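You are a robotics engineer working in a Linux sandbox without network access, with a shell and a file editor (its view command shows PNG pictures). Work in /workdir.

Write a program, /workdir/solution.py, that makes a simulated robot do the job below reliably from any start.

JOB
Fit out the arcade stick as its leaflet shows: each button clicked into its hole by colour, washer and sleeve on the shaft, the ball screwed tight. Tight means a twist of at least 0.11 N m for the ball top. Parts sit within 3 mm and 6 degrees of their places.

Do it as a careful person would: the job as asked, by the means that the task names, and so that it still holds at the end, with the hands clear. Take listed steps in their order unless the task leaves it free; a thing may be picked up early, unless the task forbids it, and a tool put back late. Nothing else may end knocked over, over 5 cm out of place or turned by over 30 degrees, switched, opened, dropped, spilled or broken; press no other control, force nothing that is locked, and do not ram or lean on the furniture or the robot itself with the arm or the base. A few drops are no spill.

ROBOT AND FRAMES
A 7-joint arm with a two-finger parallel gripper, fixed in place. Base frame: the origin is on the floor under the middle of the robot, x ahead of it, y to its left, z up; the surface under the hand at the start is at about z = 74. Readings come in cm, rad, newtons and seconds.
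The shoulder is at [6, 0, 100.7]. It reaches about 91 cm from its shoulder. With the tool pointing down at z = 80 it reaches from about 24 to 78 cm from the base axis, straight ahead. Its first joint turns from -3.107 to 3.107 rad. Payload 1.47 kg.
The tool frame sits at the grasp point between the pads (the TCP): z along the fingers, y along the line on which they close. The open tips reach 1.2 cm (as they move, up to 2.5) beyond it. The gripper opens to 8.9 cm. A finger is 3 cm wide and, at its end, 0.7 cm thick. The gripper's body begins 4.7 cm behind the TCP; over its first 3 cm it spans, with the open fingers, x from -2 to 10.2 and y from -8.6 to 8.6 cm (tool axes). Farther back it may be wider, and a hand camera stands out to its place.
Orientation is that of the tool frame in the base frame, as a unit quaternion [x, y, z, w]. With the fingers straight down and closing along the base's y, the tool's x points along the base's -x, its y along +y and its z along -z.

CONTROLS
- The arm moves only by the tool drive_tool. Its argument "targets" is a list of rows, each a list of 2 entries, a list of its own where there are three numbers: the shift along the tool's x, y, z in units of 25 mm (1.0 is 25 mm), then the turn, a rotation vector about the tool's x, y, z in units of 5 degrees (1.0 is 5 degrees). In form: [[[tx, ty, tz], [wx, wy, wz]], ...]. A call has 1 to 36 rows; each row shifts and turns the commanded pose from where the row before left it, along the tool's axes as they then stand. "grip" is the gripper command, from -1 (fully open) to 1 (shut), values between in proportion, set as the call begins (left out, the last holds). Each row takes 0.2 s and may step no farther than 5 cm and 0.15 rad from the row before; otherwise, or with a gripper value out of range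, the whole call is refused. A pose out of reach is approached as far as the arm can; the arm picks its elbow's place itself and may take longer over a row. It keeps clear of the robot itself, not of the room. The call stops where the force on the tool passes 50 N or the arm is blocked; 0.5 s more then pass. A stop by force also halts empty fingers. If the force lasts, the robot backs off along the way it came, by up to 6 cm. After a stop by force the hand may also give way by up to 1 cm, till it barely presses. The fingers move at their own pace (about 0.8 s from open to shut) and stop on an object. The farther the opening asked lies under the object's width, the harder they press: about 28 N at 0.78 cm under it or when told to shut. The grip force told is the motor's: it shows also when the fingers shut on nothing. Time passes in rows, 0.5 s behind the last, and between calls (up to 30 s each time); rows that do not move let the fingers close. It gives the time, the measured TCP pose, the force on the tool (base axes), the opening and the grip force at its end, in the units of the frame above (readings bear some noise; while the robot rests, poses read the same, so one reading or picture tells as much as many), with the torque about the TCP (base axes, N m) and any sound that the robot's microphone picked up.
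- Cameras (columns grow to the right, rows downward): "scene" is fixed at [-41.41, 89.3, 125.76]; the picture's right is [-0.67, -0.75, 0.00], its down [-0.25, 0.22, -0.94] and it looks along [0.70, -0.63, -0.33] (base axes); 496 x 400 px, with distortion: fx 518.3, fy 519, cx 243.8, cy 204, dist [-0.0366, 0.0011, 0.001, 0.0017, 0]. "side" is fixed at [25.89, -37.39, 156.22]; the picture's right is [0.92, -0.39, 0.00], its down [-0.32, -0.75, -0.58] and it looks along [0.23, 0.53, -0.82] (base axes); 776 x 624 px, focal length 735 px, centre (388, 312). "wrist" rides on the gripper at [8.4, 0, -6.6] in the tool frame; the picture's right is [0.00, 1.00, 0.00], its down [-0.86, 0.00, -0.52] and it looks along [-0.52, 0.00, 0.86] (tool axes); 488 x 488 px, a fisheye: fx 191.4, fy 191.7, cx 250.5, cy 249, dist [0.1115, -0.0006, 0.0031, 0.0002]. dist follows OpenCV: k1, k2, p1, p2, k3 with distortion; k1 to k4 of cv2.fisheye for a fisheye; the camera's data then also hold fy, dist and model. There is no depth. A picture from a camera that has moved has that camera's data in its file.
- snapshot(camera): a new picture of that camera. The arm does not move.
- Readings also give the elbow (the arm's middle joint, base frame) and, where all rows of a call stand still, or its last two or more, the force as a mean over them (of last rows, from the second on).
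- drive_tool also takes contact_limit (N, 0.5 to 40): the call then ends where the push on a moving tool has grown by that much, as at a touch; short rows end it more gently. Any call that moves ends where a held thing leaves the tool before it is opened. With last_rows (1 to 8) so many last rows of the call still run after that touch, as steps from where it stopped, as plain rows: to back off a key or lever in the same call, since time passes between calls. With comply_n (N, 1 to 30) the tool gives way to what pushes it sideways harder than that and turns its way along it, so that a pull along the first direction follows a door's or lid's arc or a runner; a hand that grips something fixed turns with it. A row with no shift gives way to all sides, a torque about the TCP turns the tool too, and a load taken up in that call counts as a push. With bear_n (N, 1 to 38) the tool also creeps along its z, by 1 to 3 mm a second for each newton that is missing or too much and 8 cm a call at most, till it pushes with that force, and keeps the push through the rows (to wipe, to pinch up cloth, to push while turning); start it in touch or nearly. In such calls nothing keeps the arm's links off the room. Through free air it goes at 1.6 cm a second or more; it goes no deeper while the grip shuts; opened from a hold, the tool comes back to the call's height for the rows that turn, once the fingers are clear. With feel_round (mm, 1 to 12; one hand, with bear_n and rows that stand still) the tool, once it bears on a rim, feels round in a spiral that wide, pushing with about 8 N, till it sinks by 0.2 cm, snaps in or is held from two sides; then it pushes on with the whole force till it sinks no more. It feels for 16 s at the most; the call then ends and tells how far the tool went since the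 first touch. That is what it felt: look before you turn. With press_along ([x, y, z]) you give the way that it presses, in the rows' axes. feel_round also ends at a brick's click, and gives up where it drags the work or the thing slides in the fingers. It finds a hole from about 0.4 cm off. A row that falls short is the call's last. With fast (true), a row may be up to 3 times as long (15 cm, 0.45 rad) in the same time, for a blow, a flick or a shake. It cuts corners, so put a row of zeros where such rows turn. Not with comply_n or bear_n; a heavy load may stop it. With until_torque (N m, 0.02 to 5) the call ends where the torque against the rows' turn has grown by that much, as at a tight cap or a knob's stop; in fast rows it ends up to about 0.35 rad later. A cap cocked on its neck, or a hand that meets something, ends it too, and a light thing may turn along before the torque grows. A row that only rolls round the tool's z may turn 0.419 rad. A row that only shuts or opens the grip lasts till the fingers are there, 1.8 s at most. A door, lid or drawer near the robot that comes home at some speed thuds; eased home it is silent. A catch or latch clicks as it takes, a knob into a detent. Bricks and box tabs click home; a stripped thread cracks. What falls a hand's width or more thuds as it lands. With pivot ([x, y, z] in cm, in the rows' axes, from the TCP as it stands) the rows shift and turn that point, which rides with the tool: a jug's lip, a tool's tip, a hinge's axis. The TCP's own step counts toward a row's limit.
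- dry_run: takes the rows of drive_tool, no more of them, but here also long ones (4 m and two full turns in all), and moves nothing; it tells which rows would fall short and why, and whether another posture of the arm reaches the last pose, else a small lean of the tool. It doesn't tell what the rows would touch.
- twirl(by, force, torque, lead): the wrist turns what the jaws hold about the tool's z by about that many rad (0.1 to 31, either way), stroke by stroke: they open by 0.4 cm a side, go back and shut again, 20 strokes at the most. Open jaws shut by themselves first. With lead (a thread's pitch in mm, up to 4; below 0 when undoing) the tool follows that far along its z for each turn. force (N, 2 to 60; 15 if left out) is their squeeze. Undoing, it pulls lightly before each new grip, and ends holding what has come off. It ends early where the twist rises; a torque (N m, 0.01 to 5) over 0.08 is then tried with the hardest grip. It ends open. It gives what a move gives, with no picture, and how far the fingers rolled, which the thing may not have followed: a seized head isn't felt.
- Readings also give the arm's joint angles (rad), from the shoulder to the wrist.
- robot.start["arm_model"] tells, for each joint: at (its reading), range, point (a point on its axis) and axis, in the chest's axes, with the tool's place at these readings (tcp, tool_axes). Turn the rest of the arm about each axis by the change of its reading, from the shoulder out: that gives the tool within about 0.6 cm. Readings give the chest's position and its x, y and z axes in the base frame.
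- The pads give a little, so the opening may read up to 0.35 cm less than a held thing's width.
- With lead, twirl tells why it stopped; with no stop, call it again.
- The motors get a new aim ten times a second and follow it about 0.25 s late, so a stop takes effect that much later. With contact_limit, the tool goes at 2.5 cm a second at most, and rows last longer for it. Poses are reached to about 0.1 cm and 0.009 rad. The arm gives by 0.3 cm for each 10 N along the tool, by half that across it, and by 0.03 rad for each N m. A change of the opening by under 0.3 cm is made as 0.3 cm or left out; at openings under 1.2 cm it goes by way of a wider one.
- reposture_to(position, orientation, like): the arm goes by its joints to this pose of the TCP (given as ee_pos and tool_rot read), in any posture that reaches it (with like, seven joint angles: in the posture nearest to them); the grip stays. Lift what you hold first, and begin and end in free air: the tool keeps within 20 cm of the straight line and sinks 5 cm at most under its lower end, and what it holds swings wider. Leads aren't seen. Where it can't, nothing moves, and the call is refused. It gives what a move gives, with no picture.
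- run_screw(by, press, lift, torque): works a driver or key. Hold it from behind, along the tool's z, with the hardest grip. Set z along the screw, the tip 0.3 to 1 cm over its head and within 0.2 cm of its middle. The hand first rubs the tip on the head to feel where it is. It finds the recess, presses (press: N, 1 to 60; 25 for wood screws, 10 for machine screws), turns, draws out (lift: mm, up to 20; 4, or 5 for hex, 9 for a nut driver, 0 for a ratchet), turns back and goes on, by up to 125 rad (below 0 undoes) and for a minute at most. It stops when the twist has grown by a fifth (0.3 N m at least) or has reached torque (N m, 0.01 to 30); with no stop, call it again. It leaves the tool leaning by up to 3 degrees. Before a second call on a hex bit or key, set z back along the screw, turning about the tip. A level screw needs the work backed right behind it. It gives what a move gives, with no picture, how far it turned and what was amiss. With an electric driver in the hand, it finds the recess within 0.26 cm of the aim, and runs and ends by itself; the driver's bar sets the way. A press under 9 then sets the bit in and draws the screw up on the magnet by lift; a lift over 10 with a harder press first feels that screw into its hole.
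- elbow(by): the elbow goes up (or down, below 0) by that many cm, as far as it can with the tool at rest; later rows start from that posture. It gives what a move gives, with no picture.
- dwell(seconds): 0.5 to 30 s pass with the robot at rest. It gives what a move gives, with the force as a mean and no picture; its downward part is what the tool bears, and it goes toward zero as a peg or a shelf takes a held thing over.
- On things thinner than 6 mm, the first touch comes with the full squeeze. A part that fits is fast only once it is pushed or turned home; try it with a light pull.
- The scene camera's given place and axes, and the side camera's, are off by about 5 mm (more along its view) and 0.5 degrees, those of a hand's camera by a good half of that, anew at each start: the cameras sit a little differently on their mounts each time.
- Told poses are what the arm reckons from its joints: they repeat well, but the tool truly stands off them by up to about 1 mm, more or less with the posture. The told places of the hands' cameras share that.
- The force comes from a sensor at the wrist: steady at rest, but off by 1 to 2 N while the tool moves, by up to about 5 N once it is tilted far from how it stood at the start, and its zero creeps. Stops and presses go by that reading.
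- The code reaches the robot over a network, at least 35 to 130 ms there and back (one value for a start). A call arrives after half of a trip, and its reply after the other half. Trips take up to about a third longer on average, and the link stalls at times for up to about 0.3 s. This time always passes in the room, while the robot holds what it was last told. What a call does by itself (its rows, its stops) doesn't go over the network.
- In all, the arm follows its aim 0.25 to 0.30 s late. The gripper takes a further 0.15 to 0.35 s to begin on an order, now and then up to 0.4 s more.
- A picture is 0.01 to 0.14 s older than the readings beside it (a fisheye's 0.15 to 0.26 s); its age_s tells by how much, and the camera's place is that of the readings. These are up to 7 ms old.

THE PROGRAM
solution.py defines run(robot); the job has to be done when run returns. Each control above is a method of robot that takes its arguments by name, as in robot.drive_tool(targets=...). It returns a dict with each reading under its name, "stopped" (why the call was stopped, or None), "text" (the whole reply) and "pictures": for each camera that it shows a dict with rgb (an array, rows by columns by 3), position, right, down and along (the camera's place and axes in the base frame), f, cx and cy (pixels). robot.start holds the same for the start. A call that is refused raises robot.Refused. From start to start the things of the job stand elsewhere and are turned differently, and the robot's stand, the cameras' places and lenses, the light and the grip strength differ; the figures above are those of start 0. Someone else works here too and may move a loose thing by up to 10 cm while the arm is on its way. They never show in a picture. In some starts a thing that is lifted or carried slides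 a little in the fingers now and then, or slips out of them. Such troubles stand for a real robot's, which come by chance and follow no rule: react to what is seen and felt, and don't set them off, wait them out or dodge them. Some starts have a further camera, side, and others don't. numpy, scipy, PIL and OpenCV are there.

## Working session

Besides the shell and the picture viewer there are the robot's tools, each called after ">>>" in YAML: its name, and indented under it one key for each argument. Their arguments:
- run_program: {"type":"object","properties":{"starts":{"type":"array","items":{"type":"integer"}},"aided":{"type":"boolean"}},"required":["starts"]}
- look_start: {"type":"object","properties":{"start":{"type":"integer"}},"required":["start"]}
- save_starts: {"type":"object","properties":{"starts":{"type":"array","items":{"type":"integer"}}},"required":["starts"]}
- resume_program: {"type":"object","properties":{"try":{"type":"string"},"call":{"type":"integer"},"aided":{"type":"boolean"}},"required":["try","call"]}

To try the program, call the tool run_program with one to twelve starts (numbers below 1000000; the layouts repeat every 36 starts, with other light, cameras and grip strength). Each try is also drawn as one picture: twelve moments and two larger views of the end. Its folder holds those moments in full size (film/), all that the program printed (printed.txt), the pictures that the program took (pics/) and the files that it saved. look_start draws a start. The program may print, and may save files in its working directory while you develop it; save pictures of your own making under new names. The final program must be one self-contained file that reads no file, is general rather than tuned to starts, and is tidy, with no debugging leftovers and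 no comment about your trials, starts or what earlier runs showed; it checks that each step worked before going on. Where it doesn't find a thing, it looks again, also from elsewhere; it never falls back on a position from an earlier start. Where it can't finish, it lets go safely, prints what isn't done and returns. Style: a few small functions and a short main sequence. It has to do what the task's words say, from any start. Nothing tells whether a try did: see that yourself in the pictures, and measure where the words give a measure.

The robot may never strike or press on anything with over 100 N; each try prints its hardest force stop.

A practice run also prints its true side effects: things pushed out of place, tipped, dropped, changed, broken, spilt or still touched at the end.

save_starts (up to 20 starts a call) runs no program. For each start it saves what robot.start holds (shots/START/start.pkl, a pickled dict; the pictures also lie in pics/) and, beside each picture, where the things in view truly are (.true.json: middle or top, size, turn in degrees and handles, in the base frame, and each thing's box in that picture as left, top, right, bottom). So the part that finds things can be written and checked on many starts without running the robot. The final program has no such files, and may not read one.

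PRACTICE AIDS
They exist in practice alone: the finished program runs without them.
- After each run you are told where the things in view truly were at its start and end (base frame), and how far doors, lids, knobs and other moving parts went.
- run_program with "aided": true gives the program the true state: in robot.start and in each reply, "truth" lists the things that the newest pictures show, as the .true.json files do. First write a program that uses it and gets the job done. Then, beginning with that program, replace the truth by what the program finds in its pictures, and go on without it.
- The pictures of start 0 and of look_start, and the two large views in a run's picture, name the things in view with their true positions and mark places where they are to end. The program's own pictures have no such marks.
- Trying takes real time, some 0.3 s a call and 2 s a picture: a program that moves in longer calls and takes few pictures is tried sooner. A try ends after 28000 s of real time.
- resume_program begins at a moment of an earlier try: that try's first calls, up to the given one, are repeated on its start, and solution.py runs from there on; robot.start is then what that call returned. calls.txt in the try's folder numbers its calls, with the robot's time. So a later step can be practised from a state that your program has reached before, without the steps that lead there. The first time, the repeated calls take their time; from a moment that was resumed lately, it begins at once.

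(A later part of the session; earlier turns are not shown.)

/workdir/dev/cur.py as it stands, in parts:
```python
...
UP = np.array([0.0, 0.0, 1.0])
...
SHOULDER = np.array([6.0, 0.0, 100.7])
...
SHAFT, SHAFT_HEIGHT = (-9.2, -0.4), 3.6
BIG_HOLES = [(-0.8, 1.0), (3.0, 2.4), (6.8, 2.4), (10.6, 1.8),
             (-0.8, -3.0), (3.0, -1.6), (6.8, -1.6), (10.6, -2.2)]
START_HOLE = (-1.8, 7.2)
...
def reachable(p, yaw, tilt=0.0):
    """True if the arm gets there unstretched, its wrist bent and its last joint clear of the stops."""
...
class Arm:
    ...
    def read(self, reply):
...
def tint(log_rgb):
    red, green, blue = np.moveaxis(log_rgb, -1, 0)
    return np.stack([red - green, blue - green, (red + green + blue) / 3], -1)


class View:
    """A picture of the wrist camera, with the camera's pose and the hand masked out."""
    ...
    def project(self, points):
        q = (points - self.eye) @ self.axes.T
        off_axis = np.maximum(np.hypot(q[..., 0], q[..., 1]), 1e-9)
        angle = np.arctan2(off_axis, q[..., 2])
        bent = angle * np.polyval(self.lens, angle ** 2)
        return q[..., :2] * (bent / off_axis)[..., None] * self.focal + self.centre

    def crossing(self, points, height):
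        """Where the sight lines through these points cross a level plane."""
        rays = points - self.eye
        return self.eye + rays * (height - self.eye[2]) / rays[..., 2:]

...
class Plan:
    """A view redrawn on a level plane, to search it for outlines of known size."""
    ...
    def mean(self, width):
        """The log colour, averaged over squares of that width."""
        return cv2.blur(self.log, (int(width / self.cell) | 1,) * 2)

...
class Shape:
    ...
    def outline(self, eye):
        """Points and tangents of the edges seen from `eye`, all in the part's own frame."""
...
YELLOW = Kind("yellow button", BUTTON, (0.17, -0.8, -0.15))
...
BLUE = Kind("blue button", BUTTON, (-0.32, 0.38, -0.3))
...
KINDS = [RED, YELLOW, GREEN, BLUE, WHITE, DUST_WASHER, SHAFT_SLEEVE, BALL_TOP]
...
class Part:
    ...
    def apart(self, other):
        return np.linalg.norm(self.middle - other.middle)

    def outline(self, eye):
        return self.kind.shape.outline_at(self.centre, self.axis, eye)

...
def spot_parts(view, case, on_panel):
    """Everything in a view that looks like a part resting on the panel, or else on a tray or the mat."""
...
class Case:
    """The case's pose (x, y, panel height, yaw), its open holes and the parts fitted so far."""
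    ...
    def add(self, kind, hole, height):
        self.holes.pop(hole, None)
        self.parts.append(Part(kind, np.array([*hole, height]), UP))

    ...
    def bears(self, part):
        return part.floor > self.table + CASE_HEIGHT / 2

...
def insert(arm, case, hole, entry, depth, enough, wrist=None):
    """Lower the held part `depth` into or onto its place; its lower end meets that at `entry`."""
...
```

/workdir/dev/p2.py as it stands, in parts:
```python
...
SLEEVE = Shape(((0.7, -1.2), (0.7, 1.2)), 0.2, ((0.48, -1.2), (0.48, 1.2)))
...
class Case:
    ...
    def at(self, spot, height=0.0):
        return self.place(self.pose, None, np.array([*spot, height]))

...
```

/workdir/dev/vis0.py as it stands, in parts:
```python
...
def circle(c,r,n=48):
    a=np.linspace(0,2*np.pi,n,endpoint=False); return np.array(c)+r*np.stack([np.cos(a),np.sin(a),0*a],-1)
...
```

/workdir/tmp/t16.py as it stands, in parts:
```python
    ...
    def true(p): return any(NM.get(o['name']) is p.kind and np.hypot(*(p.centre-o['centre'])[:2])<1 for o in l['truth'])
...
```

```bash
cd /workdir && grep -v "case v\|fetch RAI\|placing" runs/028_start28/notes.txt | grep -m22 -A0 "white\|RAISED\|SHORT" | cut -c1-170; for s in 31 33 34 37; do echo $s; grep -B9 "inspect RAISED" runs/028_start$s/notes.txt | grep "settled\|RAISED\|survey" | cut -c1-130; done
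```

```text
  358.5 #242 inspect RAISED the red button is not there at a closer look open 4.14 [14.52, 66.96, 81.94]
--
  495.8 #334 settled v53 white button[10.19, 62.48, 76.46][-0.0, -0.0, 1.0]s0.83
  495.8 #334 settled v53 white button[10.25, 62.35, 75.14][-0.0, 0.0, -1.0]s0.51
  495.8 #334 settled v53 white button[10.58, 63.3, 75.73][0.18, 0.97, 0.17]s0.44
  495.8 #334 settled v53 white button[9.35, 62.78, 75.73][-0.84, 0.53, 0.13]s0.38
  495.8 #334 settled v53 white button[9.85, 61.65, 75.73][-0.61, -0.79, 0.1]s0.45
  495.8 #334 settled v53 white button[10.31, 62.27, 76.22][0.29, -0.57, 0.77]s0.42
--
  495.8 #334 inspect v53 white button[10.19, 62.48, 76.46][-0.0, -0.0, 1.0]s0.83 grasp rel1.80 t0
  502.9 #340 seen_in_hand v54 white button[0.07, -0.03, 2.0][-0.0, -0.0, -1.0]s0.82
  505.6 #342 pick v54  white button[0.07, -0.03, 2.05][-0.0, 0.0, -1.0]s0.83 2.74
--
  516.8 #347 seen_in_hand v55 white button[0.06, 0.01, 1.99][-0.0, -0.0, -1.0]s0.91
  518.3 #348    SHORT travel/cross/move/drive [39.25, 63.42, 86.83] [1.189, 1.274, -0.606, 0.36, 0.576, 1.564, 2.321] nrow 2 (row 2: the arm is stretched; short by 0.6 cm
  519.4 #349    SHORT travel/unwind/move/drive [39.14, 63.38, 87.78] [1.201, 1.246, -0.6, 0.391, 0.565, 1.562, 2.316] nrow 1 (row 1: the arm is stretched; short by 2.0 cm
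--
  528.0 #352    SHORT travel/cross/move/drive [40.71, 62.72, 85.85] [1.052, 1.255, 0.066, 0.374, -0.059, 1.513, 2.412] nrow 16 (row 16: the arm is stretched; short by 1.3
  528.9 #353    SHORT travel/unwind/move/drive [40.64, 62.62, 87.11] [1.052, 1.244, 0.065, 0.358, -0.056, 1.539, 2.412] nrow 1 (row 1: the arm is stretched; short by 1.3 
--
  532.8 #355 insert RAISED the way is blocked open 2.74 [27.31, 38.54, 95.8]
--
  542.0 #360 set_down v55 white button[34.58, 50.33, 81.86][-0.0, -0.0, 1.0]s2.00
--
  584.8 #386 settled v63 white button[34.54, 50.24, 81.86][0.0, 0.0, 1.0]s0.84
  584.8 #386 settled v63 white button[34.42, 50.22, 80.54][0.0, 0.0, -1.0]s0.49
  584.8 #386 settled v63 white button[34.09, 50.95, 81.13][-0.76, 0.65, 0.09]s0.43
  584.8 #386 settled v63 white button[35.29, 50.84, 81.13][0.58, 0.8, 0.17]s0.33
  584.8 #386 settled v63 white button[34.68, 49.56, 81.13][-0.26, -0.97, 0.02]s0.41
31
  252.0 #181 settled v30 blue button[38.13, 23.11, 76.47][0.0, 0.0, 1.0]s0.36
  252.0 #181 settled v30 blue button[38.13, 23.12, 76.82][0.05, 0.05, -1.0]s0.20
  252.0 #181 settled v30 blue button[37.56, 23.78, 76.05][-0.52, 0.86, 0.03]s0.37
  252.0 #181 settled v30 blue button[37.97, 22.36, 76.05][-0.36, -0.89, 0.27]s0.26
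  252.0 #181 settled v30 blue button[37.97, 22.7, 76.18][-0.28, -0.74, 0.61]s0.34
  252.0 #181 settled v30 blue button[38.31, 23.47, 76.67][0.26, 0.65, 0.72]s0.31
  252.0 #181 inspect RAISED the blue button is not there at a closer look open 4.24 [38.21, 23.17, 81.98]
33
  337.6 #241 settled v37 red button[3.88, 70.44, 76.43][-0.0, -0.0, 1.0]s0.78
  337.6 #241 settled v37 red button[3.75, 70.31, 75.11][0.0, 0.0, -1.0]s0.55
  337.6 #241 settled v37 red button[3.24, 71.01, 76.01][-0.81, 0.57, 0.13]s0.52
  337.6 #241 settled v37 red button[4.59, 70.16, 76.01][0.91, -0.24, 0.33]s0.37
  337.6 #241 settled v37 red button[4.03, 70.11, 76.38][0.29, -0.56, 0.77]s0.50
  337.6 #241 settled v37 ball top[3.88, 70.44, 75.8][0.0, -0.0, 1.0]s0.97
  337.6 #241 inspect RAISED the red button is not there at a closer look open 4.24 [3.51, 70.53, 82.03]
34
  396.7 #262 settled v43 red button[7.57, 66.87, 76.42][-0.0, -0.0, 1.0]s0.70
  396.7 #262 settled v43 red button[7.62, 67.0, 75.1][0.0, 0.0, -1.0]s0.56
  396.7 #262 settled v43 red button[6.71, 66.97, 76.0][-0.98, -0.01, 0.2]s0.48
  396.7 #262 settled v43 red button[7.7, 66.07, 76.0][0.33, -0.9, 0.27]s0.44
  396.7 #262 settled v43 red button[7.7, 66.52, 76.4][0.27, -0.57, 0.77]s0.48
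  396.7 #262 settled v43 ball top[7.55, 66.85, 75.79][-0.0, 0.0, 1.0]s0.91
  396.7 #262 inspect RAISED the red button is not there at a closer look open 4.25 [7.52, 66.95, 81.86]
  524.3 #346 inspect RAISED the white button is out of reach open 3.6 [35.22, 47.53, 86.14]
37
  130.3 #85 settled v17 yellow button[56.26, -23.82, 76.42][-0.0, -0.0, 1.0]s0.47
  130.3 #85 settled v17 yellow button[55.99, -23.84, 75.1][0.0, 0.0, -1.0]s0.38
  130.3 #85 settled v17 yellow button[55.51, -24.25, 76.0][-0.8, -0.61, 0.0]s0.45
  130.3 #85 settled v17 yellow button[56.93, -24.37, 76.0][0.84, -0.51, 0.17]s0.38
  130.3 #85 settled v17 yellow button[56.46, -23.1, 76.0][0.27, 0.92, 0.3]s0.31
  130.3 #85 settled v17 yellow button[55.62, -23.92, 75.49][-0.8, -0.07, 0.6]s0.44
  130.3 #85 inspect RAISED the yellow button is not there at a closer look open 4.19 [56.14, -23.8, 81.82]
```

```bash
cd /workdir && cat > tmp/lg.py <<'EOF'
import sys,pickle,numpy as np,cv2
sys.path.insert(0,'dev')
from cur import *
from types import SimpleNamespace as NS
def load(run): return pickle.load(open(f'runs/{run}/log.pkl','rb'))
def view(l): return View(l['pic'],NS(p=l['p'],axes=l['axes'],mount=l['mount'],opening=l['opening']))
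def case(l):
    c=Case(); c.pose=l['pose'].copy(); c.colour=l['colour']
    K={k.name:k for k in KINDS}
    for n,ce in l['fitted']: c.add(K[n],(round(ce[0],1),round(ce[1],1)),ce[2])
    return c
def crop(v,pt,parts=(),half=40,k=5):
    c=v.project(np.array(pt,float)).astype(int)
    im=np.pad(v.rgb.astype(np.uint8),((half,half),(half,half),(0,0)))[c[1]:c[1]+2*half,c[0]:c[0]+2*half]
    im=cv2.resize(im,None,fx=k,fy=k,interpolation=cv2.INTER_CUBIC)[:,:,::-1].copy()
    for p,col in zip(parts,[(0,0,255),(255,0,0),(0,160,0)]):
        for q in v.project(p.outline(v.eye)[0]): cv2.circle(im,tuple(((q-c+half+.5)*k).astype(int).tolist()),1,col,-1)
    return im
EOF
cat > tmp/t41.py <<'EOF'
from lg import *
rows=[]
for run,i,pt,kind in (('028_start38',16,(55.6,-17.4,76.45),YELLOW),('028_start37',16,(56.3,-23.9,76.45),YELLOW),('028_start31',29,(38.1,23.2,76.47),BLUE)):
    L=load(run); P=Part(kind,np.array(pt),UP)
    rows.append(np.hstack([crop(view(L[j]),pt,pp,35,4) for j in (i,i+1) for pp in ((),(P,))]))
    for p in spot_parts(view(L[i]),case(L[i]),False):
        if p.apart(P)<1.7: print(run,p.kind.name,p.centre.round(2),p.axis.round(2),round(p.score,2))
cv2.imwrite('tmp/o.png',np.vstack(rows))
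EOF
python3 tmp/t41.py
```

```text
028_start38 yellow button [ 56.06 -17.77  76.45] [0. 0. 1.] 0.57
028_start38 yellow button [ 55.29 -17.19  75.13] [-0. -0. -1.] 0.59
028_start38 yellow button [ 54.89 -17.88  76.03] [-0.81 -0.58  0.1 ] 0.61
028_start38 yellow button [ 55.68 -16.6   76.03] [0.31 0.95 0.1 ] 0.61
028_start38 yellow button [ 56.27 -17.88  76.03] [ 0.81 -0.58  0.1 ] 0.6
028_start38 yellow button [ 54.99 -17.39  76.03] [-0.8  0.   0.6] 0.72
028_start37 yellow button [ 56.1  -23.81  76.42] [0. 0. 1.] 0.76
028_start37 yellow button [ 56.19 -23.91  75.1 ] [-0. -0. -1.] 0.67
028_start37 yellow button [ 55.61 -24.3   76.  ] [-0.81 -0.58  0.1 ] 0.67
028_start37 yellow button [ 56.97 -24.39  76.  ] [ 0.81 -0.58  0.1 ] 0.63
028_start37 yellow button [ 56.49 -23.12  76.  ] [0.31 0.95 0.1 ] 0.63
028_start37 yellow button [ 55.69 -23.91  76.  ] [-0.8  0.   0.6] 0.71
028_start31 blue button [38.18 23.17 76.47] [0. 0. 1.] 0.98
028_start31 blue button [38.08 23.08 75.15] [-0. -0. -1.] 0.82
028_start31 blue button [37.69 23.76 76.05] [-0.58  0.81  0.1 ] 0.62
028_start31 blue button [37.89 22.39 76.05] [-0.31 -0.95  0.1 ] 0.61
028_start31 blue button [37.98 22.58 76.05] [-0.25 -0.76  0.6 ] 0.67
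028_start31 blue button [38.38 23.68 76.05] [0.25 0.76 0.6 ] 0.65
```

View /workdir/tmp/o.png

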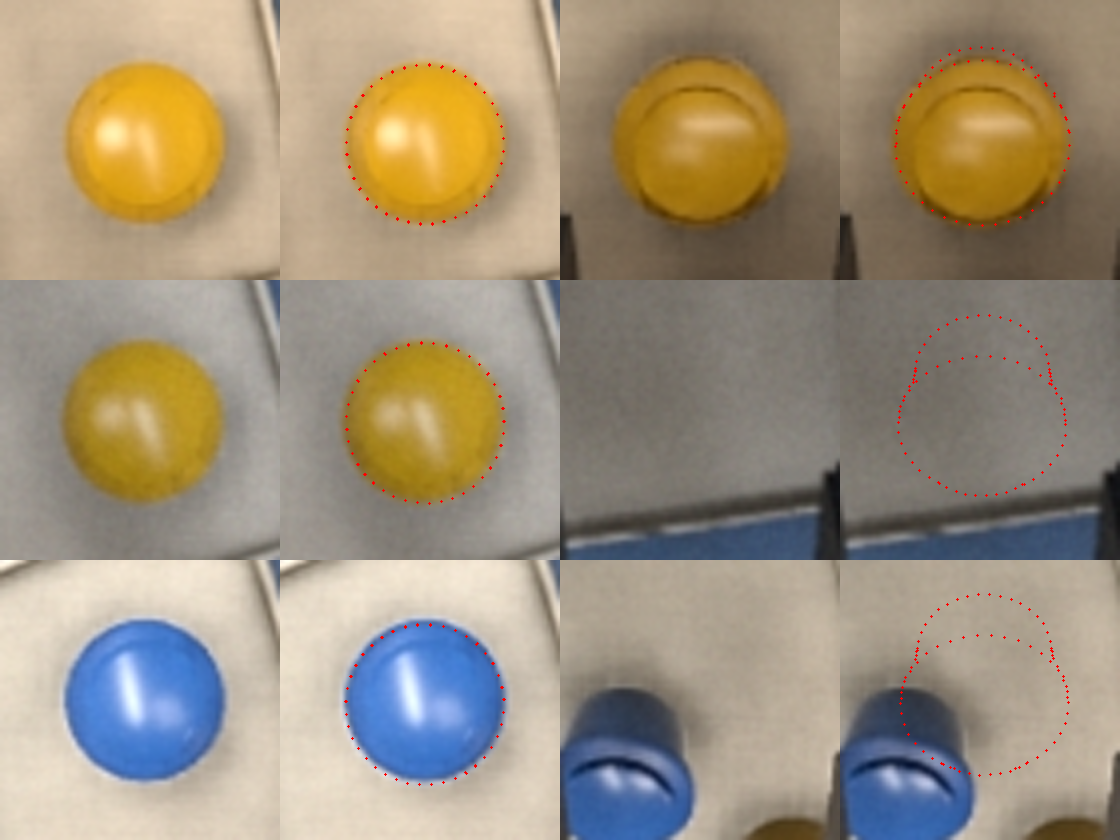

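```bash
cd /workdir && cat > tmp/t42.py <<'EOF'
from lg import *
import glob,re,collections
K={k.name:k for k in KINDS}
D=collections.defaultdict(list)
for d in sorted(glob.glob('runs/01[1-3]*')+glob.glob('runs/02[278]*')+glob.glob('runs/0[3-9]*')):
    try: L=load(d[5:]); N=open(d+'/notes.txt').read()
    except Exception: continue
    if 'colour' not in L[0]: continue
    for m in re.finditer(r'inspect v(\d+) ([a-z ]+)(\[.*?\])(\[.*?\])s([\d.]+)',N):
        i=int(m[1])-1; P=Part(K[m[2]],np.array(eval(m[3])),np.array(eval(m[4])))
        if d.endswith('028_start38') and i==16: P=Part(YELLOW,np.array((55.6,-17.4,76.45)),UP)
        if P.lean>.1 or P.centre[2]>78: continue
        v=view(L[i]); sh=P.kind.shape
        pl=Plan(v,v.crossing(P.centre,75.9),4,0.08)
        col=pl.mean(0.75*sh.width)
        if sh is SLEEVE: col=pl.mean(sh.width); col+=0.2*(col-pl.mean(.5))
        D[m[2]].append((d[5:],*tint(col[50,50]-L[i]['colour']),*np.exp(L[i]['colour'])))
pickle.dump(dict(D),open('tmp/tints.pkl','wb'))
for k,v in D.items():
    a=np.array([x[1:4] for x in v]); print(k,len(a),K[k].tint,'mean',a.mean(0).round(2),'min',a.min(0).round(2),'max',a.max(0).round(2))
for x in D['yellow button']: print(x[0],np.round(x[1:],2))
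EOF
python3 tmp/t42.py | awk 'NR<=8 || NR%2==0'
```

```text
red button 62 (0.85, -0.1, -0.4) mean [ 0.88 -0.1  -0.39] min [ 0.81 -0.11 -0.54] max [ 0.91 -0.09 -0.26]
yellow button 61 (0.17, -0.8, -0.15) mean [ 0.18 -1.05 -0.13] min [ 0.09 -1.13 -0.28] max [ 0.21 -0.74  0.06]
green button 58 (-0.52, -0.4, -0.4) mean [-0.66 -0.48 -0.38] min [-0.69 -0.5  -0.56] max [-0.61 -0.46 -0.19]
blue button 62 (-0.32, 0.38, -0.3) mean [-0.39  0.4  -0.24] min [-0.43  0.26 -0.43] max [-0.19  0.42 -0.03]
white button 27 (0.03, -0.05, 0.15) mean [ 0.03 -0.07  0.21] min [ 0.01 -0.09  0.09] max [ 0.05 -0.05  0.34]
dust washer 41 (0.03, -0.05, -0.9) mean [ 0.02 -0.02 -0.55] min [-0.01 -0.03 -0.82] max [ 0.03  0.02 -0.3 ]
shaft sleeve 30 (0.02, -0.06, -0.15) mean [ 0.04 -0.09 -0.21] min [-0.01 -0.12 -0.46] max [ 0.06 -0.02 -0.07]
ball top 33 (0.9, -0.1, -0.5) mean [ 1.   -0.14 -0.71] min [ 0.96 -0.16 -0.8 ] max [ 1.04 -0.1  -0.59]
011_start10 [ 2.0000e-01 -1.0900e+00 -1.1000e-01  1.3810e+02  1.3745e+02  1.3053e+02]
011_start11 [ 1.8000e-01 -1.0500e+00 -8.0000e-02  1.6433e+02  1.6138e+02  1.5998e+02]
011_start12 [ 1.3000e-01 -9.0000e-01 -1.0000e-02  1.7132e+02  1.6122e+02  1.5175e+02]
011_start14 [ 1.1000e-01 -9.2000e-01 -1.1000e-01  2.0257e+02  1.9794e+02  1.9285e+02]
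011_start3 [ 1.3000e-01 -8.8000e-01 -1.0000e-01  1.9288e+02  1.8251e+02  1.6796e+02]
011_start7 [ 2.0000e-01 -1.1200e+00 -1.0000e-01  1.3230e+02  1.2784e+02  1.2177e+02]
011_start9 [  0.2   -1.13  -0.24 170.97 159.65 149.92]
012_start15 [ 1.8000e-01 -1.0800e+00 -6.0000e-02  1.5456e+02  1.4779e+02  1.4211e+02]
012_start16 [  0.2   -1.06  -0.16 141.39 134.26 136.4 ]
012_start17 [  0.19  -1.09  -0.28 187.58 178.5  172.23]
012_start22 [  0.19  -0.99  -0.19 148.37 139.21 130.91]
013_start18 [ 2.0000e-01 -1.0900e+00 -8.0000e-02  1.6193e+02  1.4832e+02  1.3961e+02]
013_start19 [ 1.2000e-01 -9.4000e-01 -3.0000e-02  1.8294e+02  1.7746e+02  1.7620e+02]
013_start21 [ 1.9000e-01 -1.0900e+00 -9.0000e-02  1.6498e+02  1.6063e+02  1.5788e+02]
013_start23 [ 2.0000e-01 -1.1100e+00 -1.4000e-01  1.4819e+02  1.4525e+02  1.3953e+02]
013_start24 [ 1.6000e-01 -1.0200e+00  1.0000e-02  1.6034e+02  1.5419e+02  1.4633e+02]
013_start25 [  0.2   -1.07  -0.19 156.1  147.29 141.64]
013_start26 [ 1.8000e-01 -1.0900e+00 -1.3000e-01  1.7401e+02  1.6932e+02  1.7128e+02]
013_start8 [ 1.9000e-01 -1.0900e+00 -1.1000e-01  1.6385e+02  1.5181e+02  1.3811e+02]
028_start27 [ 2.1000e-01 -1.0500e+00 -1.5000e-01  1.4527e+02  1.5677e+02  1.6299e+02]
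028_start28 [ 1.8000e-01 -1.0700e+00 -4.0000e-02  1.5554e+02  1.5369e+02  1.5137e+02]
028_start29 [ 1.5000e-01 -9.5000e-01 -4.0000e-02  1.6042e+02  1.6259e+02  1.7116e+02]
028_start30 [ 1.8000e-01 -1.0800e+00 -7.0000e-02  1.6324e+02  1.5669e+02  1.5756e+02]
028_start31 [ 1.5000e-01 -1.0200e+00 -1.2000e-01  1.9046e+02  1.8645e+02  1.8711e+02]
028_start32 [ 2.0000e-01 -1.0600e+00 -1.6000e-01  1.6797e+02  1.6251e+02  1.6665e+02]
028_start33 [ 1.4000e-01 -9.4000e-01 -1.0000e-01  1.8389e+02  1.8256e+02  1.8096e+02]
028_start34 [ 1.7000e-01 -1.0400e+00 -6.0000e-02  1.4856e+02  1.4687e+02  1.4556e+02]
028_start35 [ 2.0000e-01 -1.1100e+00 -1.1000e-01  1.4534e+02  1.3943e+02  1.3399e+02]
028_start36 [ 2.0000e-01 -1.0500e+00  6.0000e-02  1.1712e+02  1.1788e+02  1.2102e+02]
028_start37 [  0.2   -1.05  -0.17 149.84 151.67 161.96]
```

```bash
cd /workdir && nproc && cat > tmp/t43.py <<'EOF'
from lg import *
import cur,glob,re,json,collections
from multiprocessing import Pool
NEW={'red button':(0.86,-0.1,-0.4),'yellow button':(0.17,-0.97,-0.13),'green button':(-0.61,-0.46,-0.38),'blue button':(-0.36,0.39,-0.26),'ball top':(0.97,-0.13,-0.65),'dust washer':(0.02,-0.03,-0.7)}
if 'new' in sys.argv:
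    for k in KINDS: object.__setattr__(k,'tint',NEW.get(k.name,k.tint))
def truth(s):
    T={}
    for cam in ('scene','side','wrist'):
        try: J=json.load(open(f'shots/{s%36}/pics/000_{cam}.true.json'))
        except Exception: continue
        for t in J: T[(t['name'],tuple(t['centre']))]=1
    return [(n.replace(' arcade','').replace('small ',''),np.array(c)) for n,c in T]
def one(d):
    L=load(d[5:]); s=int(d.split('start')[1]); T=truth(s)
    idx=[i for i,l in enumerate(L) if 'survey' in l['tag']]; idx=[i for k,i in enumerate(idx) if i-idx[0]==k]
    c=case(L[idx[-1]+1]); c.parts=[]
    S=[spot_parts(view(L[i]),c,False)+spot_parts(view(L[i]),c,True) for i in idx]
    parts=[]
    for first, second in itertools.combinations(S, 2):
        parts += [replace(a if a.score > b.score else b, score=(a.score + b.score) / 2 - 0.1 * a.apart(b))
                  for a, b in itertools.product(first, second) if a.kind is b.kind and a.apart(b) < 0.9]
    out=[]
    pr=lambda p:p.score+0.05*(p.lean<.1)-0.2*c.bears(p)
    for k in KINDS:
        tr=[p for n,p in T if n==k.name]
        false=max([pr(p) for p in parts if p.kind is k and all(np.linalg.norm((p.middle-t)[:2])>1.5 for t in tr)],default=0)
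        for t in tr:
            b=max([p for p in parts if p.kind is k and np.linalg.norm((p.middle-t)[:2])<1.5],key=pr,default=None)
            out.append((k.name,d[5:],pr(b) if b else 0,false,b.lean if b else 9,np.linalg.norm((b.middle-t)[:2]) if b else 9))
    return out
ds=sorted(glob.glob('runs/013*')+glob.glob('runs/028*')+glob.glob('runs/011*')+glob.glob('runs/012*'))
ds=[d for d in ds if d[5:] not in('011_start22',)]
R=sum(Pool(4).map(one,ds),[])
for k in KINDS:
    r=[x for x in R if x[0]==k.name]; a=np.array([x[2:] for x in r])
    print(k.name,len(r),'score q',np.quantile(a[:,0],[0,.05,.5]).round(2),'false q',np.quantile(a[:,1],[.5,.9,1]).round(2),'beaten',(a[:,1]>a[:,0]).sum(),'wrong pose',(a[:,2]>.1).sum(),'err',np.quantile(a[:,3],[.5,.9]).round(2),[x[1] for x in r if x[2]<.55])
EOF
time python3 tmp/t43.py; python3 tmp/t43.py new
```

```text
2multiprocessing.pool.RemoteTraceback: 
"""
Traceback (most recent call last):
  File "/workdir/tmp/t43.py", line 15, in one
    L=load(d[5:]); s=int(d.split('start')[1]); T=truth(s)
                                                 ~~~~~^^^
  File "/workdir/tmp/t43.py", line 12, in truth
    for t in J: T[(t['name'],tuple(t['centre']))]=1
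                   ~^^^^^^^^
TypeError: string indices must be integers, not 'str'
"""

The above exception was the direct cause of the following exception:

Traceback (most recent call last):
  File "/workdir/tmp/t43.py", line 34, in <module>
    R=sum(Pool(4).map(one,ds),[])
          ~~~~~~~~~~~^^^^^^^^
TypeError: string indices must be integers, not 'str'

real	0m0.736s
user	0m0.700s
sys	0m0.480s
multiprocessing.pool.RemoteTraceback: 
"""
Traceback (most recent call last):
  File "/workdir/tmp/t43.py", line 15, in one
    L=load(d[5:]); s=int(d.split('start')[1]); T=truth(s)
                                                 ~~~~~^^^
  File "/workdir/tmp/t43.py", line 12, in truth
    for t in J: T[(t['name'],tuple(t['centre']))]=1
                   ~^^^^^^^^
TypeError: string indices must be integers, not 'str'
"""

The above exception was the direct cause of the following exception:

Traceback (most recent call last):
  File "/workdir/tmp/t43.py", line 34, in <module>
    R=sum(Pool(4).map(one,ds),[])
          ~~~~~~~~~~~^^^^^^^^
TypeError: string indices must be integers, not 'str'
```

```bash
cd /workdir && sed -i "s/        for t in J: T\[/        for t in (J if isinstance(J,list) else []): T[/; s/Pool(4)/Pool(2)/" tmp/t43.py && export OMP_NUM_THREADS=1 && time python3 tmp/t43.py 2>&1 | tail -12; python3 tmp/t43.py new 2>&1 | tail -12
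```

```text
Traceback (most recent call last):
  File "/workdir/tmp/t43.py", line 37, in <module>
    print(k.name,len(r),'score q',np.quantile(a[:,0],[0,.05,.5]).round(2),'false q',np.quantile(a[:,1],[.5,.9,1]).round(2),'beaten',(a[:,1]>a[:,0]).sum(),'wrong pose',(a[:,2]>.1).sum(),'err',np.quantile(a[:,3],[.5,.9]).round(2),[x[1] for x in r if x[2]<.55])
                                              ~^^^^^
IndexError: too many indices for array: array is 1-dimensional, but 2 were indexed
Traceback (most recent call last):
  File "/workdir/tmp/t43.py", line 37, in <module>
    print(k.name,len(r),'score q',np.quantile(a[:,0],[0,.05,.5]).round(2),'false q',np.quantile(a[:,1],[.5,.9,1]).round(2),'beaten',(a[:,1]>a[:,0]).sum(),'wrong pose',(a[:,2]>.1).sum(),'err',np.quantile(a[:,3],[.5,.9]).round(2),[x[1] for x in r if x[2]<.55])
                                              ~^^^^^
IndexError: too many indices for array: array is 1-dimensional, but 2 were indexed
real	3m3.741s
user	5m49.432s
sys	0m4.293s
```

```bash
cd /workdir && head -c 300 shots/5/pics/000_scene.true.json; echo; head -c 300 shots/27/pics/000_scene.true.json; echo; python3 - <<'EOF'
import json
for s in range(36):
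    J=json.load(open(f'shots/{s}/pics/000_scene.true.json')); print(s,type(J).__name__,len(J),end='; ')
EOF
```

```text
{"time_s": 0.0, "things": [{"name": "arcade stick case", "centre": [50.3, 13.4, 78.7], "size": [30.0, 20.0, 9.4], "yaw": -87.0, "tilt": 0, "foot_top_z": [74.0, 83.4], "box": [129, 162, 327, 275]}, {"name": "dust washer", "centre": [49.2, 37.0, 75.3], "size": [3.8, 3.6, 0.2], "yaw": -90.0, "tilt": 0,
{"time_s": 0.0, "things": [{"name": "arcade stick case", "centre": [55.9, 28.3, 78.7], "size": [30.0, 20.0, 9.4], "yaw": -98.0, "tilt": 0, "foot_top_z": [74.0, 83.4], "box": [107, 199, 290, 318]}, {"name": "dust washer", "centre": [54.2, 52.0, 75.3], "size": [3.8, 3.6, 0.2], "yaw": -90.0, "tilt": 0,
0 dict 2; 1 dict 2; 2 dict 2; 3 dict 2; 4 dict 2; 5 dict 2; 6 dict 2; 7 dict 2; 8 dict 2; 9 dict 2; 10 dict 2; 11 dict 2; 12 dict 2; 13 dict 2; 14 dict 2; 15 dict 2; 16 dict 2; 17 dict 2; 18 dict 2; 19 dict 2; 20 dict 2; 21 dict 2; 22 dict 2; 23 dict 2; 24 dict 2; 25 dict 2; 26 dict 2; 27 dict 2; 28 dict 2; 29 dict 2; 30 dict 2; 31 dict 2; 32 dict 2; 33 dict 2; 34 dict 2; 35 dict 2; 
```

```bash
cd /workdir && sed -i "s/(J if isinstance(J,list) else \[\])/J['things']/" tmp/t43.py && export OMP_NUM_THREADS=1 && python3 tmp/t43.py 2>&1 | tail -12; python3 tmp/t43.py new 2>&1 | tail -12
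cat > tmp/t44.py <<'EOF'
from lg import *
import json
for s in range(36):
    J=json.load(open(f'shots/{s}/pics/000_scene.true.json'))['things']
    t=[t for t in J if 'case' in t['name']][0]; c=Case(); c.pose=np.array([*t['centre'][:2],79.8,np.radians(t['yaw'])])
    r=lambda h:np.hypot(*(c.at(h)-SHOULDER)[:2])
    print(s,round(r(START_HOLE),1),round(max(map(r,BIG_HOLES)),1),round(r(SHAFT),1),end=' | ')
for z in (77,82,84,86,88,90):
    print('\nz',z,[max(r for r in np.arange(50,95,.1) if reachable(np.array([6+r,0,z]),0.,t)).round(1) for t in (0,.06,.12,.24,.36)],end='')
EOF
python3 tmp/t44.py
```

```text
red button 62 score q [0.77 0.89 0.99] false q [0.9  0.94 0.96] beaten 4 wrong pose 0 err [0.1  0.18] []
yellow button 62 score q [0.   0.73 0.85] false q [0.   0.39 0.43] beaten 0 wrong pose 1 err [0.24 0.37] ['011_start3']
green button 62 score q [0.   0.66 0.96] false q [0.   0.53 0.61] beaten 1 wrong pose 3 err [0.09 0.19] ['011_start7', '028_start31', '028_start32']
blue button 62 score q [0.   0.   0.96] false q [0. 0. 0.] beaten 0 wrong pose 13 err [0.16 9.  ] ['011_start10', '011_start12', '011_start7', '011_start9', '012_start16', '012_start17', '013_start18', '013_start19', '013_start25', '028_start30', '028_start34', '028_start36', '028_start38']
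white button 31 score q [0.69 0.71 0.77] false q [0.52 0.56 0.58] beaten 0 wrong pose 0 err [0.22 0.32] []
dust washer 31 score q [0.85 0.91 0.94] false q [0.25 0.29 0.31] beaten 0 wrong pose 0 err [0.09 0.17] []
shaft sleeve 31 score q [0.9  0.94 0.98] false q [0.54 0.59 0.66] beaten 0 wrong pose 0 err [0.09 0.15] []
ball top 31 score q [0.9  0.93 0.99] false q [0.99 1.   1.01] beaten 12 wrong pose 0 err [0.1  0.15] []
red button 62 score q [0.77 0.89 0.99] false q [0.91 0.95 0.97] beaten 5 wrong pose 0 err [0.1  0.18] []
yellow button 62 score q [0.   0.7  0.92] false q [0.   0.   0.38] beaten 0 wrong pose 1 err [0.16 0.28] ['011_start3', '028_start33']
green button 62 score q [0.   0.03 0.98] false q [0.   0.4  0.49] beaten 1 wrong pose 4 err [0.1  0.19] ['011_start7', '013_start21', '028_start31', '028_start32']
blue button 62 score q [0.   0.   0.97] false q [0. 0. 0.] beaten 0 wrong pose 13 err [0.16 9.  ] ['011_start10', '011_start12', '011_start7', '011_start9', '012_start16', '012_start17', '013_start18', '013_start19', '013_start25', '028_start30', '028_start34', '028_start36', '028_start38']
white button 31 score q [0.69 0.71 0.77] false q [0.52 0.56 0.58] beaten 0 wrong pose 0 err [0.22 0.32] []
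dust washer 31 score q [0.86 0.92 0.94] false q [0.28 0.32 0.41] beaten 0 wrong pose 0 err [0.09 0.16] []
shaft sleeve 31 score q [0.9  0.94 0.98] false q [0.54 0.59 0.66] beaten 0 wrong pose 0 err [0.09 0.15] []
ball top 31 score q [0.91 0.94 1.01] false q [0.93 0.96 0.97] beaten 2 wrong pose 0 err [0.1  0.15] []
0 55.9 50.0 53.5 | 1 36.0 48.3 43.4 | 2 52.3 46.2 48.5 | 3 54.0 48.1 51.9 | 4 60.7 54.8 58.5 | 5 53.7 48.0 48.9 | 6 62.5 57.0 57.2 | 7 59.3 53.4 57.0 | 8 52.6 46.6 50.0 | 9 46.8 41.2 41.9 | 10 61.4 55.8 56.2 | 11 57.8 51.7 54.2 | 12 61.8 55.7 58.3 | 13 66.3 60.2 63.0 | 14 55.6 49.5 52.5 | 15 68.8 63.0 64.1 | 16 54.3 48.8 48.9 | 17 70.0 64.1 67.4 | 18 72.1 66.1 68.8 | 19 53.7 48.4 48.0 | 20 52.4 46.5 50.3 | 21 67.9 62.0 65.6 | 22 44.6 59.1 48.9 | 23 48.7 43.1 47.8 | 24 66.6 60.6 62.7 | 25 53.8 47.8 49.8 | 26 53.4 47.4 49.3 | 27 64.2 58.6 63.1 | 28 72.9 67.0 68.4 | 29 67.6 62.0 62.1 | 30 63.7 58.3 58.1 | 31 67.1 60.9 63.4 | 32 67.1 61.5 61.7 | 33 71.4 65.5 68.9 | 34 68.3 62.2 64.4 | 35 67.0 61.1 64.4 | 
z 77 [np.float64(71.3), np.float64(72.8), np.float64(74.3), np.float64(77.0), np.float64(79.5)]
z 82 [np.float64(71.1), np.float64(72.6), np.float64(74.1), np.float64(76.9), np.float64(79.5)]
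z 84 [np.float64(70.8), np.float64(72.4), np.float64(73.9), np.float64(76.8), np.float64(79.5)]
z 86 [np.float64(70.6), np.float64(72.1), np.float64(73.6), np.float64(76.6), np.float64(79.3)]
z 88 [np.float64(70.2), np.float64(71.8), np.float64(73.3), np.float64(76.3), np.float64(79.1)]
z 90 [np.float64(69.8), np.float64(71.4), np.float64(72.9), np.float64(76.0), np.float64(78.8)]
```

```bash
cd /workdir && grep -v "case v\|placing\|settled\|SHORT" runs/028_start28/notes.txt | tail -12 | cut -c1-170; echo; grep -v "case v\|placing\|settled" runs/028_start34/notes.txt | grep -B3 -A5 "inspect RAISED the white" | cut -c1-170; cat > tmp/t45.py <<'EOF'
from lg import *
import glob
for d in sorted(glob.glob('runs/028*')):
    L=load(d[5:]); print(d[5:],[round(np.hypot(*(l['p']-SHOULDER)[:2]),1) for l in L if 'view_case' in l['tag']])
L=load('028_start34')
i=[k for k,l in enumerate(L) if l['n']<=346][-1]; print(L[i]['n'],L[i]['tag'],L[i]['p'])
EOF
python3 tmp/t45.py
```

```text
 1149.7 #730 seen_in_hand v136 white button[0.06, -0.0, 1.96][0.0, -0.0, -1.0]s0.83
 1152.4 #732 pick v136  white button[0.07, -0.0, 2.03][0.0, 0.0, -1.0]s0.87 2.66
 1152.4 #732 fetch v136 
 1160.8 #735 seen_in_hand v137 white button[0.05, -0.05, 2.0][0.0, -0.0, -1.0]s0.96
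 1167.6 #739 unwind v137  [1.087, -0.089, -0.007, 2.169, 0.002, 1.059, 2.416]
 1176.3 #743 unwind v137  [1.033, -0.086, 0.028, 2.162, 0.005, 1.065, 2.395]
 1176.3 #743 insert RAISED the way is blocked open 2.66 [27.43, 38.45, 95.8]
 1183.3 #746     install/set_down/move/drive [26.36, 59.14, 83.91] open 2.66 F [-0.9, 1.1, 0.6] None stopped in row 10: the force on the tool changed by as much as was as
 1186.0 #748 set_down v137 white button[26.35, 59.07, 81.86][0.0, -0.0, 1.0]s2.00
 1208.7 #767 survey v143  25
 1222.7 #768 inspect RAISED the white button is out of reach open 3.55 [60.84, 35.37, 90.98]
 1222.7 #768 fetch RAISED the white button is out of reach open 3.55 [60.84, 35.37, 90.98]

  505.4 #334 seen_in_hand v57 yellow button[-0.06, -0.01, 2.02][0.0, 0.0, -1.0]s0.93
  513.2 #339 insert v57  [-0.03, -0.05, -0.81] F [-0.1, -0.2, 0.1]
  521.8 #344     install/fit_button/move/drive [35.23, 47.57, 83.13] open 0.0 F [-0.4, -0.9, 1.1] snap stopped in row 10: the force on the tool changed by as much as was 
  524.3 #346 inspect RAISED the white button is out of reach open 3.6 [35.22, 47.53, 86.14]
  524.3 #346 fetch RAISED the white button is out of reach open 3.6 [35.22, 47.53, 86.14]
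  543.8 #365 survey v63  31
  567.2 #373 inspect v65 white button[3.18, 62.47, 76.42][-0.0, -0.0, 1.0]s0.65 grasp rel-1.65 t0
  574.4 #379 seen_in_hand v66 white button[-0.07, 0.02, 1.87][0.0, 0.0, -1.0]s0.88
  577.0 #381 pick v66  white button[-0.07, 0.02, 2.02][0.0, 0.0, -1.0]s0.65 2.68
028_start27 [np.float64(58.9), np.float64(53.8), np.float64(50.7), np.float64(55.8), np.float64(58.0)]
028_start28 [np.float64(68.2), np.float64(62.9), np.float64(59.6), np.float64(64.4), np.float64(66.8)]
028_start29 [np.float64(63.1), np.float64(50.4), np.float64(47.1), np.float64(52.4), np.float64(54.8)]
028_start30 [np.float64(59.3), np.float64(54.1), np.float64(50.6), np.float64(55.8), np.float64(58.3)]
028_start31 [np.float64(62.4), np.float64(56.6), np.float64(53.3), np.float64(58.5), np.float64(61.2)]
028_start32 [np.float64(62.5), np.float64(57.4), np.float64(54.3), np.float64(59.4), np.float64(61.4)]
028_start33 [np.float64(66.0), np.float64(60.5), np.float64(57.5), np.float64(62.9), np.float64(65.6)]
028_start34 [np.float64(63.5), np.float64(58.1), np.float64(54.8), np.float64(59.9), np.float64(62.2)]
028_start35 [np.float64(57.0), np.float64(56.7), np.float64(53.6), np.float64(58.5), np.float64(65.5)]
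028_start36 [np.float64(46.2), np.float64(45.5), np.float64(42.4), np.float64(47.6), np.float64(54.9)]
028_start37 [np.float64(42.0), np.float64(42.7), np.float64(39.2), np.float64(43.7), np.float64(50.9)]
028_start38 [np.float64(47.7), np.float64(42.4), np.float64(39.0), np.float64(43.9), np.float64(46.4)]
334 ['fit_button', 'insert', 'look_down', 'look'] [31.64 59.13 85.55]
```

```bash
cd /workdir && cat > tmp/t46.py <<'EOF'
from lg import *
L=load('028_start38')
ims=[]
for i in range(18,26):
    l=L[i]; v=view(l); print(i,l['n'],l['tag'][-2:],l['p'].round(1),l['axes'][:,2].round(2),l['held'])
    pt=l['p']+l['axes']@[0,0,2.2] if l['held'] else (41.3,11.6,81)
    ims.append(crop(v,pt,(),55,2.5 if 0 else 3))
cv2.imwrite('tmp/o.png',np.vstack([np.hstack(ims[:4]),np.hstack(ims[4:])]))
EOF
python3 tmp/t46.py; grep "placing\|set_down" runs/028_start38/notes.txt | cut -c1-140 | head -9; grep -h -A8 "set_down v" runs/01[289]*/notes.txt | grep -c . 
```

```text
18 92 ['pick', 'look'] [ 55.9 -16.1  78. ] [-0.07 -0.23 -0.97] ('yellow button', array([-0.0090984,  0.       ,  2.0626925]), array([ 0.87119604,  0.        , -0.49093529]))
19 107 ['look_down', 'look'] [44.6  4.  87. ] [-0.  0. -1.] None
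20 112 ['inspect', 'look'] [44.7 12.5 86.2] [-0.46 -0.15 -0.88] None
21 121 ['pick', 'look'] [41.5  9.6 83.2] [-0.1   0.47 -0.88] ('yellow button', array([-0.03003368,  0.        ,  2.01048764]), array([ 0.8352851 ,  0.        , -0.54980447]))
22 134 ['look_down', 'look'] [39.4 19.9 87.2] [ 0.  0. -1.] None
23 138 ['inspect', 'look'] [41.7 11.8 86.8] [-0.19 -0.14 -0.97] None
24 147 ['pick', 'look'] [42.4 11.1 83.4] [-0.23  0.08 -0.97] ('yellow button', array([-0.04880188,  0.        ,  1.99117373]), array([ 0.86880331,  0.        , -0.49513512]))
25 162 ['look_down', 'look'] [53.5 15.3 87. ] [ 0.  0. -1.] None
   83.9 #58 placing_pose v14 grasp rel1.65 t1.1347117316178771e-05
  135.8 #94 placing_pose v18 grasp rel1.55 t1.0576333334256574
  149.3 #100     fetch/set_down/move/drive [41.75, 9.93, 83.35] open 3.28 F [-0.2, 0.6, 0.0] None stopped in row 6: the force on the tool ch
  151.9 #102 set_down v18 yellow button[41.32, 11.75, 81.85][0.0, -0.0, 1.0]s2.00
  178.9 #123 placing_pose v21 grasp rel-1.54 t0.9886616374670302
  187.8 #127     fetch/set_down/move/drive [40.62, 13.26, 83.17] open 3.28 F [-0.1, 0.5, 0.3] None stopped in row 8: the force on the tool c
  190.4 #129 set_down v21 yellow button[41.32, 11.75, 81.85][0.0, -0.0, 1.0]s2.00
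  216.0 #149 placing_pose v24 grasp rel-0.93 t1.0527997064307058
  224.2 #153     fetch/set_down/move/drive [53.98, 8.35, 83.39] open 3.28 F [-0.5, 0.8, 1.0] None stopped in row 6: the force on the tool ch
606
```

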